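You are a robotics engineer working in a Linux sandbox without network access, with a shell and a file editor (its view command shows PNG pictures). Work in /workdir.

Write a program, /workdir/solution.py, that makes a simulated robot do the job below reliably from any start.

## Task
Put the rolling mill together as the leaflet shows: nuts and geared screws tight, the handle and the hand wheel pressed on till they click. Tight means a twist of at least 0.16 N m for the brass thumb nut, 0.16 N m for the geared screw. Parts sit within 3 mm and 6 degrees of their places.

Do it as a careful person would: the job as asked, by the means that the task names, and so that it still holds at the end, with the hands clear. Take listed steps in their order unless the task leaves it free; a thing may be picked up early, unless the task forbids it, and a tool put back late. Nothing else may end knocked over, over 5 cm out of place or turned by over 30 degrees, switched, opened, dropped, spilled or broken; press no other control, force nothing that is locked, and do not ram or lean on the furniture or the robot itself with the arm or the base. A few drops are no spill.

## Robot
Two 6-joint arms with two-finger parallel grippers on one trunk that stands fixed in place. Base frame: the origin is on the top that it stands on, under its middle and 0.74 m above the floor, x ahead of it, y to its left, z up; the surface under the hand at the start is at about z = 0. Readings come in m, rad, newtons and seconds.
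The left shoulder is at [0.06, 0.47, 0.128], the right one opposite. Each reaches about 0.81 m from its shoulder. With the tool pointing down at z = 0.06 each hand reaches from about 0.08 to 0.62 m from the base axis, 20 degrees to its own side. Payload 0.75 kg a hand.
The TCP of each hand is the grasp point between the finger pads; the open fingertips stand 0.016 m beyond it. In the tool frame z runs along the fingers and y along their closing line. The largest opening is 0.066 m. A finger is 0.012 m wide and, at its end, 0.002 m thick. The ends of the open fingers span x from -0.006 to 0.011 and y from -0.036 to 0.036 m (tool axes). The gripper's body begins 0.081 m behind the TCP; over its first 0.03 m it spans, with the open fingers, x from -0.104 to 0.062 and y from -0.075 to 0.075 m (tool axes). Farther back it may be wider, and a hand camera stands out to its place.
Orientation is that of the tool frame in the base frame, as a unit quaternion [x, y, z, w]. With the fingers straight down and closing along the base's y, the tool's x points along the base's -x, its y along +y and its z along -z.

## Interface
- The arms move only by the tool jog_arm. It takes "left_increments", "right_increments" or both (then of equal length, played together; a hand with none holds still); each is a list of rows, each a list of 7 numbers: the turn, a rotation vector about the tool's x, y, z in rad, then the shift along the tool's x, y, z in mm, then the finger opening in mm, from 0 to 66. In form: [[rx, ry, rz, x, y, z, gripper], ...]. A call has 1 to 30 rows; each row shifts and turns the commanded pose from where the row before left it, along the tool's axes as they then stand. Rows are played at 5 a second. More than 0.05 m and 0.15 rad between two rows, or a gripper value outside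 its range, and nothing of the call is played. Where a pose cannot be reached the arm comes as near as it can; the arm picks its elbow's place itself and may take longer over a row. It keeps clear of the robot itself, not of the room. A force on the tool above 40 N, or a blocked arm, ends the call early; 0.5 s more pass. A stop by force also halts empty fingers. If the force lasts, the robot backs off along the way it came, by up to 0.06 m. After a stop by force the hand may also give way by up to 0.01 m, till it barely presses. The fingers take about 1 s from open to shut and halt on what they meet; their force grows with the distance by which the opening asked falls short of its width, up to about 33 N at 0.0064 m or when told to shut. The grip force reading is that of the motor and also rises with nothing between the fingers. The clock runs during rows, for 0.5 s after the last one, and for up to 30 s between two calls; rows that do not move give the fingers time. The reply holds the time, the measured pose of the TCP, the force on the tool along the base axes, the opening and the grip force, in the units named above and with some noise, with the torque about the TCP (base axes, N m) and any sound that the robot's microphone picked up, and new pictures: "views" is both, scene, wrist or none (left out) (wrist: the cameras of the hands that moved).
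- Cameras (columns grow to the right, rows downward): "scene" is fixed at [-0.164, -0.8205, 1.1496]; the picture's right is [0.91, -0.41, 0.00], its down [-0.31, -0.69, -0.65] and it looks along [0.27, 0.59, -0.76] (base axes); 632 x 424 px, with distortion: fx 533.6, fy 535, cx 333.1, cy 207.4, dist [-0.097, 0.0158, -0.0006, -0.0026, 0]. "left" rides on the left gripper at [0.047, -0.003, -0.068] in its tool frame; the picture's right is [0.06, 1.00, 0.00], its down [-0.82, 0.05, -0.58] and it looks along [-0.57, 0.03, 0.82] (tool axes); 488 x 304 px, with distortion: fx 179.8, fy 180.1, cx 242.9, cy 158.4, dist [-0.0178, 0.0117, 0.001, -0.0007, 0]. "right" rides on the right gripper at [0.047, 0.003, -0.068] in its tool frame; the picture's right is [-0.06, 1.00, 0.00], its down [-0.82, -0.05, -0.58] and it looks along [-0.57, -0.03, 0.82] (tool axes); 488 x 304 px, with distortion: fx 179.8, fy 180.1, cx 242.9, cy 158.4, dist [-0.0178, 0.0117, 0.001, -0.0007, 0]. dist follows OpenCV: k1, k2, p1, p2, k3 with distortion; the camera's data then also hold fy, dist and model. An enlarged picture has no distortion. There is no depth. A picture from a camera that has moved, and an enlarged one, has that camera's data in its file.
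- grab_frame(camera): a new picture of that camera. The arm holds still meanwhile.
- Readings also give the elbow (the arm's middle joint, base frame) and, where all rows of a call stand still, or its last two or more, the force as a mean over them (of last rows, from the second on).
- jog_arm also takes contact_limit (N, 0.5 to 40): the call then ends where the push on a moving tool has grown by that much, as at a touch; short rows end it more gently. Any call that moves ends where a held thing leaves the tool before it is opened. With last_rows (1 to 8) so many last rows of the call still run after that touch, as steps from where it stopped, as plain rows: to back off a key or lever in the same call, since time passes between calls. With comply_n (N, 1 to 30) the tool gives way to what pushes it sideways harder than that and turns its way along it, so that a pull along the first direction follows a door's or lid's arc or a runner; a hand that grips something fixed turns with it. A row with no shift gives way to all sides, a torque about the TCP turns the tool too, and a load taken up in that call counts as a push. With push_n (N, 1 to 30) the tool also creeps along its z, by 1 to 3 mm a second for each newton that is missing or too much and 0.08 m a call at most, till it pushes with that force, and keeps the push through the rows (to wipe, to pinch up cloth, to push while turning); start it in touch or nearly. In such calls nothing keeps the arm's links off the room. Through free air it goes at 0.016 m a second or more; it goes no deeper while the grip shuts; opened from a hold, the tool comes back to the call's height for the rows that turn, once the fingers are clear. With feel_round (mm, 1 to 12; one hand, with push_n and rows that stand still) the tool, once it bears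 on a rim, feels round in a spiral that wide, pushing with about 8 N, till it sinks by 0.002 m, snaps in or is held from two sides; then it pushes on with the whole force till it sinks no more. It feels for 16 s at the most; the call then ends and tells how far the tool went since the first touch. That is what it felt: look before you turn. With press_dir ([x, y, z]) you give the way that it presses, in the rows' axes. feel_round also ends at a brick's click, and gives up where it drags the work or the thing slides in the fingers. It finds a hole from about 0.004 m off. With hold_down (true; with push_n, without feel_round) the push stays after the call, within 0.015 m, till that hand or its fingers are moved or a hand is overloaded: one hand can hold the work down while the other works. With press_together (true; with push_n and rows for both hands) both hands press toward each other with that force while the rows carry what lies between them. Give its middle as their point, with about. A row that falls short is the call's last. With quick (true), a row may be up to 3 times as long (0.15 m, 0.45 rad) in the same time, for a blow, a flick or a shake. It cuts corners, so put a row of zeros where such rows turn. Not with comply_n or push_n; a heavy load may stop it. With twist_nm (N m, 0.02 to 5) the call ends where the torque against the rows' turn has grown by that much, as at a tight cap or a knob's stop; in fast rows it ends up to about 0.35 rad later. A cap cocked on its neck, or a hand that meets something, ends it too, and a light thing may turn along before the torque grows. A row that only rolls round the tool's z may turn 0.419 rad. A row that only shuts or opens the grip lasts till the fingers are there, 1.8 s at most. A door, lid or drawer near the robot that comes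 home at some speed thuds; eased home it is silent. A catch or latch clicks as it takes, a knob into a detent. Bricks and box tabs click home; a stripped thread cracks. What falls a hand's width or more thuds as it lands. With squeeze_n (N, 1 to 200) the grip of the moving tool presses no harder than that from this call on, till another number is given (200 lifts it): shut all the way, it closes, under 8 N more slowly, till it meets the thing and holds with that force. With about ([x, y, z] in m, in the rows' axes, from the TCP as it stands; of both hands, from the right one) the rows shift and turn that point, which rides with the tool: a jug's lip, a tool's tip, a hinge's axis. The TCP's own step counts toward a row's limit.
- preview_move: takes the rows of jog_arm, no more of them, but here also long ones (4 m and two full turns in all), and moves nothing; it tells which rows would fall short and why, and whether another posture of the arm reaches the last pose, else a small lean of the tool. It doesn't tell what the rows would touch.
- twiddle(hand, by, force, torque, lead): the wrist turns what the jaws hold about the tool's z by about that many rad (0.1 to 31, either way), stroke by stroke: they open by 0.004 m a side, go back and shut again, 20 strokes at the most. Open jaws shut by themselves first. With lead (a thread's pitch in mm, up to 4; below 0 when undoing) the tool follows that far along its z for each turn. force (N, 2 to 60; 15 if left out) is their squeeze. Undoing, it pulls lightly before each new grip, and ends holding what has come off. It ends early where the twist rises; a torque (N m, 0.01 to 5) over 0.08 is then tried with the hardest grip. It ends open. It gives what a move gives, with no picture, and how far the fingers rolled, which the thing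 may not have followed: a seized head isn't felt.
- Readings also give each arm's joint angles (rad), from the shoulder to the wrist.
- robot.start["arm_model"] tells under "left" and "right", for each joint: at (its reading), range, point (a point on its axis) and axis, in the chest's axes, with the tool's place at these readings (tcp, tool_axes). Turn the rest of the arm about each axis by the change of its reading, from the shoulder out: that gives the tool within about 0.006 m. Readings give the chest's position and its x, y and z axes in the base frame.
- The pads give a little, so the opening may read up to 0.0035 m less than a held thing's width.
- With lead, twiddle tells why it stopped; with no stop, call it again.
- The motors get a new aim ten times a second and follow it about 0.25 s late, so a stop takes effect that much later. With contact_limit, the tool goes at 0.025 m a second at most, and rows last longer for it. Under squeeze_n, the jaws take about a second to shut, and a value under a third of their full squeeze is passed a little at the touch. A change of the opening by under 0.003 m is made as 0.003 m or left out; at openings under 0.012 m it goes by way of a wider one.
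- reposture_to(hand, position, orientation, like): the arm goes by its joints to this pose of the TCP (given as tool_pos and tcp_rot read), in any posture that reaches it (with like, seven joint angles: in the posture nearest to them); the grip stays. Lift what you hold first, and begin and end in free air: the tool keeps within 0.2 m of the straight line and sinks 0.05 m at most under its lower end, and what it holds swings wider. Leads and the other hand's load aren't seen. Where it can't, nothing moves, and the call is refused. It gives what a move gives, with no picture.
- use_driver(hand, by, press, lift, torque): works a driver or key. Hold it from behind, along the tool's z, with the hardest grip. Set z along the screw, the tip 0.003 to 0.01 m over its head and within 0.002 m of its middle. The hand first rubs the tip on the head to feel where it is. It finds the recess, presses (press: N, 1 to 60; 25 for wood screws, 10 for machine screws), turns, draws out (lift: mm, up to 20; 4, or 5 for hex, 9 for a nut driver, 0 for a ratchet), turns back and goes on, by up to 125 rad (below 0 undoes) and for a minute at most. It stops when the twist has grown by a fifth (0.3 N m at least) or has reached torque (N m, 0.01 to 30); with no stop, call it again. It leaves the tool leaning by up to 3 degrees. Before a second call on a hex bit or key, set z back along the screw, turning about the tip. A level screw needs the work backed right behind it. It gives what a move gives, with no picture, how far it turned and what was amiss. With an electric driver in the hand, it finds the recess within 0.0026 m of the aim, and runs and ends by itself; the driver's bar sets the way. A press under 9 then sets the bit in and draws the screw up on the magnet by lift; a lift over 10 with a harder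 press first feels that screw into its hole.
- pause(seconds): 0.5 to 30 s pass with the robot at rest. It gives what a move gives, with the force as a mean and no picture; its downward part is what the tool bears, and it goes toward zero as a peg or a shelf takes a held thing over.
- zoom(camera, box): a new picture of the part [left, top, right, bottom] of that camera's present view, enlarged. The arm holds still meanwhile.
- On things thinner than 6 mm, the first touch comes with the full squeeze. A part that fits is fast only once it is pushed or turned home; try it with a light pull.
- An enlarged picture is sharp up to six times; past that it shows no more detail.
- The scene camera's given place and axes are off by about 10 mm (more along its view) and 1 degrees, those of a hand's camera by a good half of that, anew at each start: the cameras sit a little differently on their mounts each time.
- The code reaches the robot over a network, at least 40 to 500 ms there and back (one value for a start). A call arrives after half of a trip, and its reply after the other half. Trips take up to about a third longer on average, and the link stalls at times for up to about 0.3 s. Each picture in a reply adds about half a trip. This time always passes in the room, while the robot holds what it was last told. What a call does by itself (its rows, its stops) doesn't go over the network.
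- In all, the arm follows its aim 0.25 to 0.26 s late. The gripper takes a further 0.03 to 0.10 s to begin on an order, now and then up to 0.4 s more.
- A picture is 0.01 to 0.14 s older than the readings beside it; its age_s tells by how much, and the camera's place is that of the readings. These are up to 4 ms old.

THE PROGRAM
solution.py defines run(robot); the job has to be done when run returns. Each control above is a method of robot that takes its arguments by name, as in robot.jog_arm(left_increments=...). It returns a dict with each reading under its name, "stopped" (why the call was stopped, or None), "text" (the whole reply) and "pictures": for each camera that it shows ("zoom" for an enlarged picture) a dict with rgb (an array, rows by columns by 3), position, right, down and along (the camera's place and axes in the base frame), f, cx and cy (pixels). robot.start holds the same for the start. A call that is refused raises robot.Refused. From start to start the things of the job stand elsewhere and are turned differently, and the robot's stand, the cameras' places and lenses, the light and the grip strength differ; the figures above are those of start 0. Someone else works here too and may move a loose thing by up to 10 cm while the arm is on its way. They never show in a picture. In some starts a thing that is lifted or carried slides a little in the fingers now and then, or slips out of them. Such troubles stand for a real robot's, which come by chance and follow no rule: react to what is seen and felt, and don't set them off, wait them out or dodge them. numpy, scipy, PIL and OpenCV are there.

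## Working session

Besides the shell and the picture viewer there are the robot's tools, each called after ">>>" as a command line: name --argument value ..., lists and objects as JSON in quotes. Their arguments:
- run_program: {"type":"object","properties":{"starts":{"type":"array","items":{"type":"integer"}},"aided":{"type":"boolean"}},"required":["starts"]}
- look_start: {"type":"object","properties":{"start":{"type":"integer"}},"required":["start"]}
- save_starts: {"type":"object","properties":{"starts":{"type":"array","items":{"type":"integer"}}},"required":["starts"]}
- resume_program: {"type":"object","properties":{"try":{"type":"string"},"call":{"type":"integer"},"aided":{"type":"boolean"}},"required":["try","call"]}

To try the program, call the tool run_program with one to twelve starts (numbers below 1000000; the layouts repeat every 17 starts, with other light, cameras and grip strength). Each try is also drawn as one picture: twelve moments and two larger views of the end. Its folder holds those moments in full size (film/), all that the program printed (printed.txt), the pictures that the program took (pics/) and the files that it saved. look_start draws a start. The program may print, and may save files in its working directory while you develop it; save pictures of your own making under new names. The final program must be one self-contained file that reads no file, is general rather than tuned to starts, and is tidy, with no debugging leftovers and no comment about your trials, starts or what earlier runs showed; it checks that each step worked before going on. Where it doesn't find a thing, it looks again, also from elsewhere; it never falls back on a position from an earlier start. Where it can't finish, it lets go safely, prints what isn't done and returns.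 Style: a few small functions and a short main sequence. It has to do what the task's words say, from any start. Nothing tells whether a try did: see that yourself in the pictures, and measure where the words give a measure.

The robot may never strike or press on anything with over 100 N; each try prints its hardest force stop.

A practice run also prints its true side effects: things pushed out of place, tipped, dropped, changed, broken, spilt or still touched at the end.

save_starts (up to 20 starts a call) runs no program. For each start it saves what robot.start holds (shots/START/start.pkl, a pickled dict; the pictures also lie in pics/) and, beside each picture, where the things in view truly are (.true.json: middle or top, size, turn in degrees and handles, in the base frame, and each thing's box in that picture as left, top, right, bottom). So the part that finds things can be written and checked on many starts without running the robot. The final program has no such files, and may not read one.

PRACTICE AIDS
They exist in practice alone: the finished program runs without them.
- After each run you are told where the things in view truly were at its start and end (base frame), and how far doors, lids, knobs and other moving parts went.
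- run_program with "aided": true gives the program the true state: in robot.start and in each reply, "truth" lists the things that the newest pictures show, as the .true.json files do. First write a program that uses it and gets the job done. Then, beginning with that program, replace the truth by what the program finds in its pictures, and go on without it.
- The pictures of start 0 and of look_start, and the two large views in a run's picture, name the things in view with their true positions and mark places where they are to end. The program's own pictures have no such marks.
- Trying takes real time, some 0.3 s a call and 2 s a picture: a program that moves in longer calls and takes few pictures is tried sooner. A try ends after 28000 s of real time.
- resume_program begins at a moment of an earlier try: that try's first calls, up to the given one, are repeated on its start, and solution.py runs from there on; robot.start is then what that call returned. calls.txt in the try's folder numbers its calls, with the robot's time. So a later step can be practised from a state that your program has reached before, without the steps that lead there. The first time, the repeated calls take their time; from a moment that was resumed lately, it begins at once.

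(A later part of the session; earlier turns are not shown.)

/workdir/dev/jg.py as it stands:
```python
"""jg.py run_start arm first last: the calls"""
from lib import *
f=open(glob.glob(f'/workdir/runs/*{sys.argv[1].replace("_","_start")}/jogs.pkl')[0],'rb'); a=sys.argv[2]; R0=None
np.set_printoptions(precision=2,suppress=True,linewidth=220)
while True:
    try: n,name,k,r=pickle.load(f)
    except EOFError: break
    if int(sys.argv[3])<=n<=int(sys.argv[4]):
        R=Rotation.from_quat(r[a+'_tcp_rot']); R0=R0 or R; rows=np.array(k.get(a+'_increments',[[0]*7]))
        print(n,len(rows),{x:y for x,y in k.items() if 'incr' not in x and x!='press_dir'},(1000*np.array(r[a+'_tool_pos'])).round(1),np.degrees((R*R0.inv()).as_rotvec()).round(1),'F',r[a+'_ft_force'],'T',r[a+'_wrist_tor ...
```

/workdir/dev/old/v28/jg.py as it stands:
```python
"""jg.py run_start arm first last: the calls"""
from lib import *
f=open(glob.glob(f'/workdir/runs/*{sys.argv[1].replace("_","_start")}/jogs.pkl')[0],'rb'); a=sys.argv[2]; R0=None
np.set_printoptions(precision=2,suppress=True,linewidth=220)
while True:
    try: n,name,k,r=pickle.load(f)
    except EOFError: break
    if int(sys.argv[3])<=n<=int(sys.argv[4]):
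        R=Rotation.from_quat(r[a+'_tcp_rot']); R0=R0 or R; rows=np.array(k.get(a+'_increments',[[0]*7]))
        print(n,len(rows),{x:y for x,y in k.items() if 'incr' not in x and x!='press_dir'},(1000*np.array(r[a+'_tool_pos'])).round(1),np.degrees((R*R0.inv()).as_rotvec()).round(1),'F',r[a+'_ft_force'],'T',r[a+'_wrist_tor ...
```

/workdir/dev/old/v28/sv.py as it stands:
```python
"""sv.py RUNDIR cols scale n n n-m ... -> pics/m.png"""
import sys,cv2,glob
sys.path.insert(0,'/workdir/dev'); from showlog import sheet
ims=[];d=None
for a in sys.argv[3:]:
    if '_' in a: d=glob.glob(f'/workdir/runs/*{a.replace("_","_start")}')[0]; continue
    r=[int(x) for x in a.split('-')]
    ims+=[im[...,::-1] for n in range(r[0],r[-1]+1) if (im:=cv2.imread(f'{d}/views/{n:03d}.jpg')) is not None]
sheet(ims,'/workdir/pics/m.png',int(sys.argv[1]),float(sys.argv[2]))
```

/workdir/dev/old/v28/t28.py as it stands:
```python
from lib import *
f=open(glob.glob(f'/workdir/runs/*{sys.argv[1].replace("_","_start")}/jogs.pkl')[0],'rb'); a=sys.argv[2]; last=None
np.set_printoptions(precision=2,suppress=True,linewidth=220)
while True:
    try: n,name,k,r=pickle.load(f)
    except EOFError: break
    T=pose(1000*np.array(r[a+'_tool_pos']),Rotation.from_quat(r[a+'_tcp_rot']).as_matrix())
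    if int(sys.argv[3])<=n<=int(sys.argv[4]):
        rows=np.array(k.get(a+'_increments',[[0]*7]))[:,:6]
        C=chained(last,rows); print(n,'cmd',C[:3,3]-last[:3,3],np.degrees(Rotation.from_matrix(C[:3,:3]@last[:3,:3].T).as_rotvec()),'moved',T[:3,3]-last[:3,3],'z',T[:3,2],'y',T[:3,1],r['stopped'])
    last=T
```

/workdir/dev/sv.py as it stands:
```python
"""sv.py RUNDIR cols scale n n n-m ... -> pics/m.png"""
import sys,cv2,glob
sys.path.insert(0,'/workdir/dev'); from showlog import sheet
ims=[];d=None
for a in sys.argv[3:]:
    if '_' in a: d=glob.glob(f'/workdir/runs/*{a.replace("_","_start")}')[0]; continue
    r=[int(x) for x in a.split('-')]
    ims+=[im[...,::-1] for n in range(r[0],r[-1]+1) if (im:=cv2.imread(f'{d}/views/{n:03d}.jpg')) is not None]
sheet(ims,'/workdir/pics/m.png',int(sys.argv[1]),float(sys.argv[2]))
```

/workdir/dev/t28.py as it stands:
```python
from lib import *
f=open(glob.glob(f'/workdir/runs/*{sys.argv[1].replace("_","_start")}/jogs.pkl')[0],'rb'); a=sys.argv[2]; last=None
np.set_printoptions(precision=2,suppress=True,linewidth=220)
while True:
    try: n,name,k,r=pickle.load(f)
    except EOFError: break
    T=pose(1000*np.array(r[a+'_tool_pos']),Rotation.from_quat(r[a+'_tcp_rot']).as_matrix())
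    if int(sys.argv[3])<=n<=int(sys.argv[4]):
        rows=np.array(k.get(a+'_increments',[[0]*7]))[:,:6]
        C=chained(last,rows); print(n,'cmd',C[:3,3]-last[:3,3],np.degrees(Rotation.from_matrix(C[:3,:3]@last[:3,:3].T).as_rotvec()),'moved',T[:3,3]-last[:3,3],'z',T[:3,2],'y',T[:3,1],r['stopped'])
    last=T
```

View /workdir/runs/029_start83/film.png

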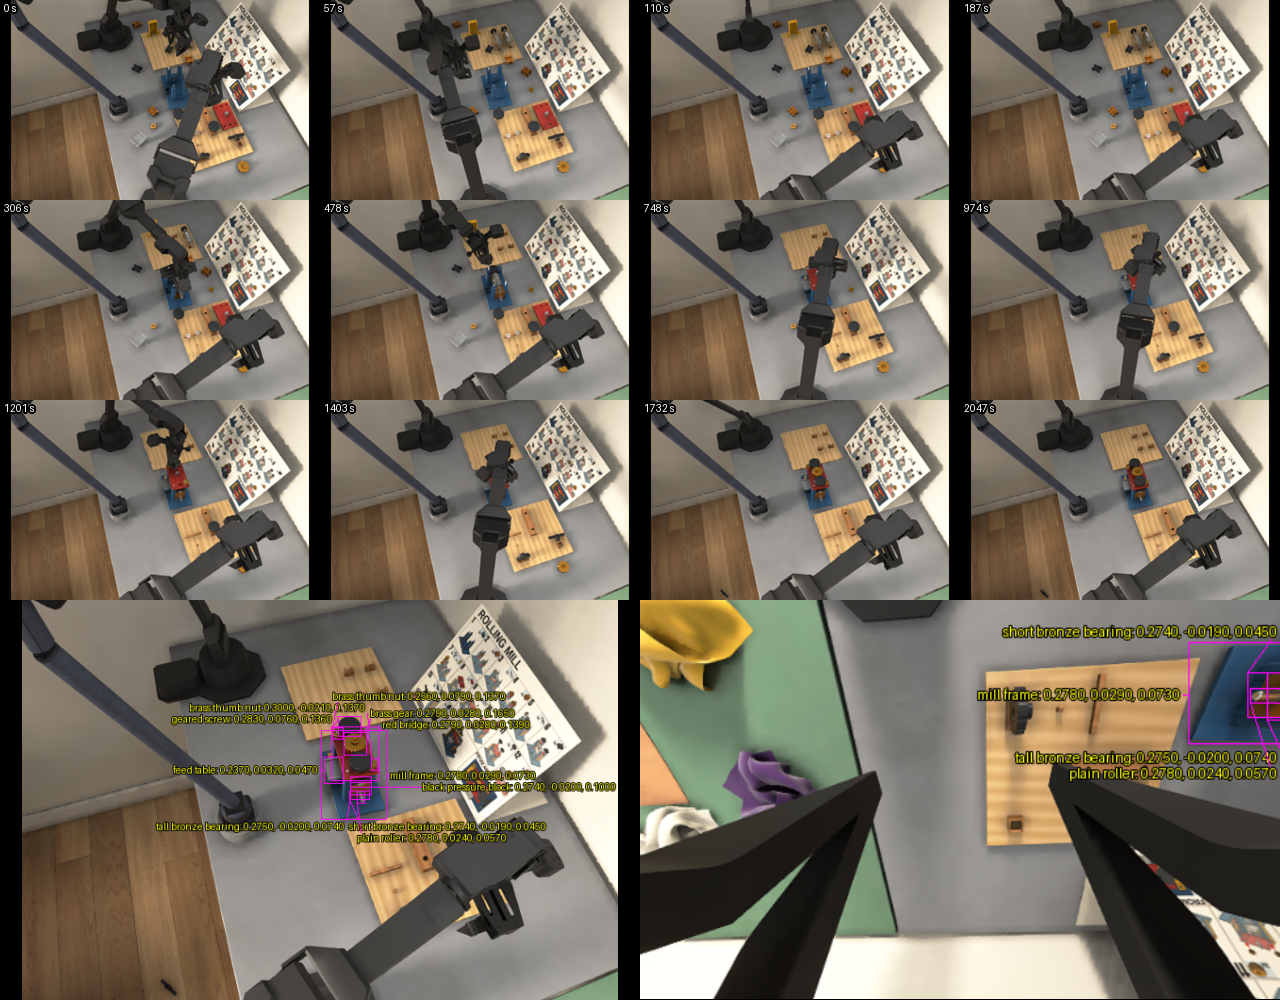

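```bash
cd /workdir/dev; export OMP_NUM_THREADS=1 OPENBLAS_NUM_THREADS=1; python jg.py 029_83 right 787 794 | cut -c1-220; python jg.py 029_83 left 825 834 | cut -c1-220; python t28.py 029_83 right 789 793;  python t28.py 029_83 left 828 833; python sv.py 4 0.62 029_83 201-206 214-219
```

```text
789 5 {} [274.3  19.8 186.4] [0. 0. 0.] F [-0.2, 1.8, 1.0] T [0.01, 0.04, -0.08] q [ 1.52  0.63  1.26 -1.29  1.53  1.8 ] 0.0168 
790 6 {'contact_limit': 16} [275.2  21.1 180.9] [ 0.2 -0.5  0.1] F [0.6, -2.7, 4.7] T [0.0, 0.0, 0.01] q [ 1.52  0.64  1.27 -1.3   1.52  1.82] 0.0168 
791 2 {} [274.8  21.2 177.9] [ 0.2 -0.5  0.3] F [-0.5, 1.5, 2.5] T [-0.03, -0.08, -0.07] q [ 1.52  0.64  1.27 -1.3   1.52  1.83] 0.0328 
792 6 {} [275.   21.4 208.5] [-0.4 -0.4  0.3] F [1.0, 1.4, -1.8] T [0.05, -0.02, 0.13] q [ 1.52  0.61  1.22 -1.29  1.55  1.74] 0.0328 thud, thud
793 9 {} [213.6  24.2 272.8] [ 2.  31.   5.1] F [0.6, 1.7, -1.5] T [-0.01, -0.06, 0.02] q [ 1.53  0.52  0.84 -0.75  1.7   1.33] 0.0328 
827 4 {} [246.5  -0.6 201.8] [0. 0. 0.] F [-0.1, 3.6, 0.7] T [0.02, 0.04, -0.14] q [ 1.59  0.58  1.62 -1.72  1.62 -1.04] 0.0166 
828 4 {} [246.7  -1.6 199.4] [-0.3  0.2  0.3] F [0.9, 4.4, 1.0] T [0.04, 0.01, -0.1] q [ 1.59  0.58  1.61 -1.72  1.62 -1.04] 0.0166 
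829 7 {'contact_limit': 16} [247.4  -1.9 188.7] [-0.4  0.   0.2] F [0.3, -0.3, 1.0] T [0.02, 0.03, -0.04] q [ 1.59  0.61  1.61 -1.72  1.62 -1.01] 0.0166 
830 2 {} [247.5  -1.8 188.3] [-0.6  0.   0.2] F [-0.1, 0.0, 0.5] T [0.01, 0.0, 0.02] q [ 1.59  0.61  1.62 -1.72  1.62 -1.01] 0.0325 
831 6 {} [247.2  -0.2 223.4] [-0.6 -0.2  0.5] F [-0.5, -0.7, -3.0] T [-0.04, -0.04, 0.11] q [ 1.59  0.54  1.6  -1.72  1.62 -1.09] 0.0325 
832 30 {} [224.8  23.1 360.3] [-143.9   16.    28.9] F [-0.3, 5.0, -2.5] T [0.0, -0.06, -0.07] q [ 1.59  0.38  0.95 -1.09  1.76  0.67] 0.0325 thud, thud, thud
833 15 {} [208.2  16.  292.4] [173.   -9.5 -46.1] F [-0.2, -6.1, 2.7] T [0.05, -0.04, 0.09] q [ 1.59  0.31  1.19 -0.9   1.6   1.41] 0.0325 
789 cmd [-1.22 -1.27 -6.85] [-0.45 -0.61 -0.18] moved [-1.2 -0.9 -7.3] z [ 0.96 -0.09 -0.28] y [ 0.07  0.99 -0.08] None
790 cmd [ -0.06   0.92 -10.42] [ 0.03 -0.01  0.27] moved [ 0.9  1.3 -5.5] z [ 0.96 -0.09 -0.27] y [ 0.07  0.99 -0.08] None
791 cmd [0. 0. 0.] [0. 0. 0.] moved [-0.4  0.1 -3. ] z [ 0.96 -0.09 -0.27] y [ 0.07  0.99 -0.08] None
792 cmd [ 0.74 -1.85 51.66] [ 1.97 -0.26  0.02] moved [ 0.2  0.2 30.6] z [ 0.96 -0.09 -0.27] y [ 0.07  0.99 -0.09] None
793 cmd [-61.81   4.25  62.88] [ 2.33 31.58  4.56] moved [-61.4   2.8  64.3] z [ 0.68 -0.   -0.73] y [-0.06  1.   -0.05] None
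828 cmd [ 2.2  -0.06 -3.22] [-0.67  0.08  0.35] moved [ 0.2 -1.  -2.4] z [ 0.99 -0.07  0.15] y [-0.05 -0.99 -0.09] None
829 cmd [  0.35   1.61 -13.58] [ 0.63 -0.12 -0.23] moved [  0.7  -0.3 -10.7] z [ 0.99 -0.07  0.15] y [-0.05 -0.99 -0.09] None
830 cmd [0. 0. 0.] [0. 0. 0.] moved [ 0.1  0.1 -0.4] z [ 0.99 -0.07  0.15] y [-0.05 -0.99 -0.09] None
831 cmd [-0.22  0.8  51.73] [-2.17 -0.27  0.24] moved [-0.3  1.6 35.1] z [ 0.99 -0.06  0.15] y [-0.05 -0.99 -0.09] None
832 cmd [-20.53  19.04 125.35] [-142.46   15.19   29.01] moved [-22.4  23.3 136.9] z [ 0.87  0.05 -0.48] y [0.27 0.77 0.58] None
833 cmd [-16.95  -2.35 -62.71] [-30.62   8.9   14.06] moved [-16.6  -7.1 -67.9] z [ 0.78 -0.03 -0.62] y [0.1  0.99 0.07] None
```

View /workdir/pics/m.png

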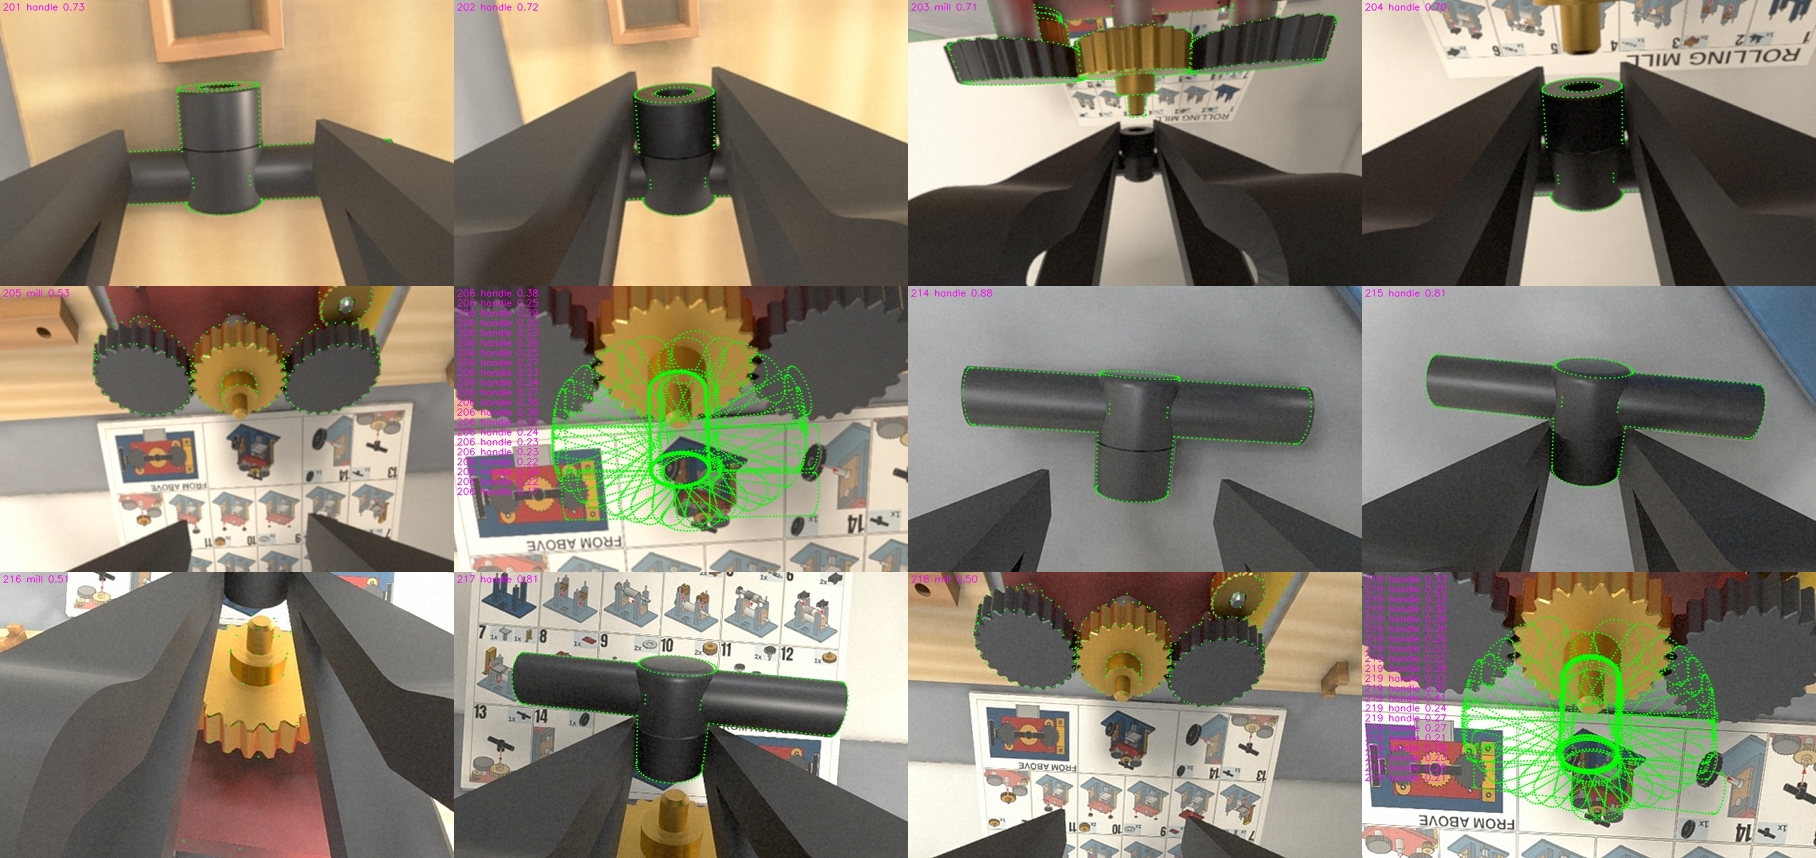

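```bash
cd /workdir/dev; awk '/STEP 18/{f=1} /STEP 19/{f=0} f' ../runs/029_start79/out.txt | grep -av "guesses\|relax \|jog_arm $" | cut -c1-200 | head -120
```

```text
[838 1495s v206] STEP 18
[838 1495s v206] PLAN handle [463. -62.   8.] right 7.3 w 17 tilt 15 75 drop 4.5 direct 
[840 1502s v207]   identify handle ('handle', 0.89, array([0.24, 0.6 , 0.83]), 91)
[844 1507s v208]   at part 0.86 [-0.3  0.7 -0.1  0.1 -0.4 -0.1] [-5.2 -3.9 -0.6]
[845 1508s v208]   gripped 16.8 of 17 force 32.8
[847 1512s v209]   in hand 0.74 16.8 [-0.   0.1  4.6 -1.   1.6 -0.3]
[852 1523s v211]   look True mill 0.72 [-1.  -0.2 -0.5 -0.1 -0.  -0.4] load 0.72 [-0.   0.2  0.  -0.2  0.1  0.9] [ 1.32  0.73 21.47]
[853 1526s v211]   near [-0.45  0.4  12.89] 0.25
[854 1528s v211]   sink [-0.11  0.57  6.85] to 3 [-0.2 -2.2  5.9]
[855 1529s v211]   sink [-0.6   0.62  6.93] to 3 [-0.6 -6.2  3.1]
[856 1529s v212]   short 0.74 [ 0.   0.2  0.1  0.2 -0.   1.2] [-0.58  0.81  6.98]
[857 1547s v212]    > jog_arm the right tool went since the first touch: [0.0014, -0.0003, -0.0005]
[857 1547s v212]   felt [-0.45  2.36  6.67] [-4.   3.   8.6]
[859 1550s v212]   relaxed [-0.35  2.37  6.68] [-1.6  0.4  4.6]
[861 1553s v212]   drawn out [ 4.87 10.63 14.92] [-0.5  1.3 -2.4]
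[865 1556s v214]   look True mill 0.73 [-0.  -0.7 -0.1 -0.1  0.   0.3] load 0.77 [-0.  -0.1 -0.  -0.3 -0.3  0.7] [ 0.16  0.56 23.38]
[866 1558s v214]   near [-0.53 -0.79 10.73] 0.46
[867 1560s v214]   sink [-0.49 -0.17 10.41] to 3 [-1.  -1.4  6.6]
[868 1560s v215]   short 0.74 [ 0.   0.1  0.   0.2 -0.   0.4] [-0.46 -0.09 10.42]
[869 1573s v215]    > jog_arm the right tool went since the first touch: [0.0015, -0.0006, -0.0038] stopped in row 2 (right hand): it sank and bears again, or is held from two sides; the commanded pos
[869 1573s v215]   felt [0.43 1.43 6.51] [ 1.3 -4.  -1. ]
[869 1573s v215]   relaxed [0.43 1.43 6.51] [ 1.3 -4.  -1. ]
[871 1576s v215]   drawn out [ 0.11  1.29 16.84] [ 0.4  2.  -2.3]
[875 1578s v217]   look True mill 0.79 [ 0.2  0.1  0.  -0.1  0.   0. ] load 0.77 [-0.  -0.1 -0.  -0.  -0.2  0.2] [ 0.19 -0.21 26.96]
[876 1581s v217]   near [-0.2  -0.25 13.01] 0.35
[877 1583s v217]   sink [-1.01  0.05 10.41] to 3 [-0.8  0.2  5.5]
[878 1583s v218]   short 0.73 [-0.   0.2  0.1  0.3 -0.1  0.1] [-1.01  0.25 10.47]
[879 1591s v218]    > jog_arm the right tool went since the first touch: [0.0019, 0.0003, -0.0036] stopped in row 2 (right hand): it sank and bears again, or is held from two sides; the commanded pose
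[879 1591s v218]   felt [-1.2   2.16  6.9 ] [ 0.2 -3.3 -0.1]
[879 1591s v218]   relaxed [-1.2   2.16  6.9 ] [ 0.2 -3.3 -0.1]
[881 1594s v218]   drawn out [-0.88  1.68 21.48] [ 0.   4.4 -1.6]
[884 1596s v220]   look True mill 0.72 [-0.2  0.1  0.1  0.1 -0.  -0.1] load 0.75 [ 0.  -0.2 -0.  -0.1  0.1  0.1] [ 0.69 -0.02 21.66]
[885 1598s v220]   near [-0.65  0.17 13.19] 0.09
[886 1600s v220]   sink [-0.52 -0.07 10.1 ] to 3 [ 0.  -1.4  6.1]
[887 1600s v221]   short 0.74 [-0.   0.2  0.   0.2 -0.2 -0.1] [-0.55  0.11 10.15]
[888 1617s v221]    > jog_arm the right tool went since the first touch: [0.0014, 0.0002, -0.0036]
[888 1617s v221]   felt [-0.69  1.76  6.69] [0.3 7.  9.3]
[892 1622s v221]   relaxed [-0.7   1.74  6.69] [0.1 3.2 3.7]
[894 1626s v221]   drawn out [-0.77  0.16 22.76] [-0.1  6.8 -0.9]
[894 1626s v221] MISHAP the handle does not go in [285.  58. 200.]
[903 1648s v222]   set down [-7.7 -4.2 99.7 -4.  15.  -0.2] [ 0.8 -7.1  0.5]
[913 1668s v225]   identify handle ('handle', 0.9, array([-0.02,  0.84,  0.34]), 178)
[913 1668s v225] search 0 [('handle', [180.0, -29.0, 13.0], 0.9, 178)]
[913 1668s v225] PLAN handle [180. -29.  13.] right 5.7 w 17 tilt 46 45 drop 0.0 [173.96   6.38   8.5 ] 
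[917 1677s v226]   at part 0.7 [-1.  -0.3  0.4 -0.   0.   0.1] [-1.8 -3.2  1.2]
[918 1678s v226]   gripped 16.8 of 17 force 33.4
[920 1682s v227]   in hand 0.78 16.8 [-0.   1.4 -0.5  1.7  0.3  0.5]
[926 1695s v228]   set down [-0.9 -2.3  0.2  0.5  0.1  0.6] [ 0.1  2.8 12.7]
[928 1698s v228] PLAN handle [185.  -0.   8.] right 7.9 w 17 tilt 8 83 drop 4.5 direct 
[931 1711s v229]   identify handle ('handle', 0.82, array([0.53, 0.18, 0.37]), 89)
[936 1717s v230]   at part 0.88 [-0.8 -2.1  1.3  0.3 -0.2  0.1] [-1.  -3.  -1.4]
[937 1719s v230]   gripped 16.8 of 17 force 32.9
[939 1722s v231]   in hand 0.73 16.8 [ 0.1  0.1  2.1  0.6 -1.5  0.3]
[944 1731s v233]   look True mill 0.78 [ 0.  -1.7  0.3  0.3 -0.   0. ] load 0.78 [-0.  -0.2  0.1  0.2  0.2  0.3] [-0.16  3.   20.26]
[945 1733s v233]   near [-1.28  0.63 19.99] 0.4
[946 1735s v233]   near [ 2.71 -0.87 10.3 ] 0.66
[947 1736s v233]   near [-0.01 -0.01 10.54] 0.41
[948 1738s v233]   sink [0.02 0.06 9.83] to 3 [-1.8 -0.8  5. ]
[949 1738s v234]   short 0.73 [-0.  -0.2  0.1  0.2  0.2  1.3] [0.04 0.28 9.91]
[950 1755s v234]    > jog_arm the right tool went since the first touch: [-0.0001, -0.0004, -0.0002]
[950 1755s v234]   felt [0.48 0.32 9.9 ] [-0.7  3.2  6. ]
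[953 1759s v234]   relaxed [0.24 0.32 9.81] [-0.5  0.9  3. ]
[955 1762s v234]   drawn out [ 0.79  1.65 16.2 ] [ 0.7  2.2 -2.5]
[958 1763s v236]   look True mill 0.76 [ 0.1  1.1 -0.3 -0.   0.   0.2] load 0.76 [-0.   0.   0.1 -0.4  0.6  0.8] [ 1.15  0.25 22.95]
[959 1766s v236]   near [-1.18 -0.09 13.62] 0.48
[960 1768s v236]   sink [-0.4  -0.34 10.47] to 3 [-0.6 -4.1  7.5]
[961 1768s v237]   short 0.73 [-0.  -0.1  0.   0.1  0.3  0.5] [-0.38 -0.23 10.51]
[962 1785s v237]    > jog_arm the right tool went since the first touch: [0.001, 0.0031, -0.0001]
[962 1785s v237]   felt [-3.41  0.96 10.21] [0.6 7.  8.2]
[963 1786s v237]   relaxed [-3.27  0.83 10.2 ] [ 0.  -0.1  3.9]
[965 1789s v237]   drawn out [-3.92  0.7  13.02] [-0.4  6.5 -2.1]
[968 1791s v239]   look True mill 0.79 [-0.1  0.1 -0.   0.  -0.   0.1] load 0.73 [-0.   0.2  0.  -0.5  0.1  0.5] [ 0.78  0.15 21.94]
[969 1793s v239]   near [ 0.93 -0.11 14.69] 0.51
[970 1795s v239]   sink [ 0.4   0.79 10.16] to 3 [-1.1 -3.6  7. ]
[971 1795s v240]   short 0.69 [ 0.  -0.2  0.1  0.2  0.3 -0.1] [ 0.4   0.98 10.22]
[972 1812s v240]    > jog_arm the right tool went since the first touch: [0.0001, -0.0013, 0.0]
[972 1812s v240]   felt [ 1.65  1.   10.14] [-0.1 -0.4  4.4]
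[972 1812s v240]   relaxed [ 1.65  1.   10.14] [-0.1 -0.4  4.4]
[974 1816s v240]   drawn out [ 2.8   0.83 15.56] [-0.3  4.7 -2. ]
[977 1817s v242]   look True mill 0.77 [ 0.6  1.2 -0.2  0.  -0.  -0.1] load 0.77 [-0.  -0.   0.  -0.3  0.  -0.1] [-0.02 -0.16 22.14]
[978 1820s v242]   near [ 0.54  1.63 10.71] 0.24
[979 1822s v242]   sink [0.28 1.86 3.8 ] to 3 [-0.1  1.9  5.1]
[984 1831s v244]   inspect 0.84 [ 0.22  0.01 -0.15] [ 0.2  0.2 -1.4]
[988 1844s v245]   over left 0.8 [ 0.7 -1.9 -0.  -1.2  0.9  0. ]
[990 1844s v247]   handle turn -2.1 0.81 0.58
[998 1855s v249]   handle turn -0.3 0.81 0.65
[1003 1864s v249]   pressed 12 [298.22  51.04 214.07] [ 0.4 -2.3 14.3] False
[1004 1866s v249]   pressed 16 [298.13  51.18 214.15] [-0.5 -0.9 17.8] False
[1005 1869s v249]   pressed 20 [297.99  51.4  213.99] [-1.   0.4 22.4] False
[1006 1871s v249]    > jog_arm heard: snap
[1006 1871s v249]   pressed 24 [297.61  51.68 213.25] [-1.3 -0.3 26.8] True
[1010 1875s v251]   inspect 0.89 [-0.24  0.32  0.59] [-0.8  0.  -0.3]
[1010 1875s v251] checkpoint 18
[1010 1875s v251] cpu 19.4
```

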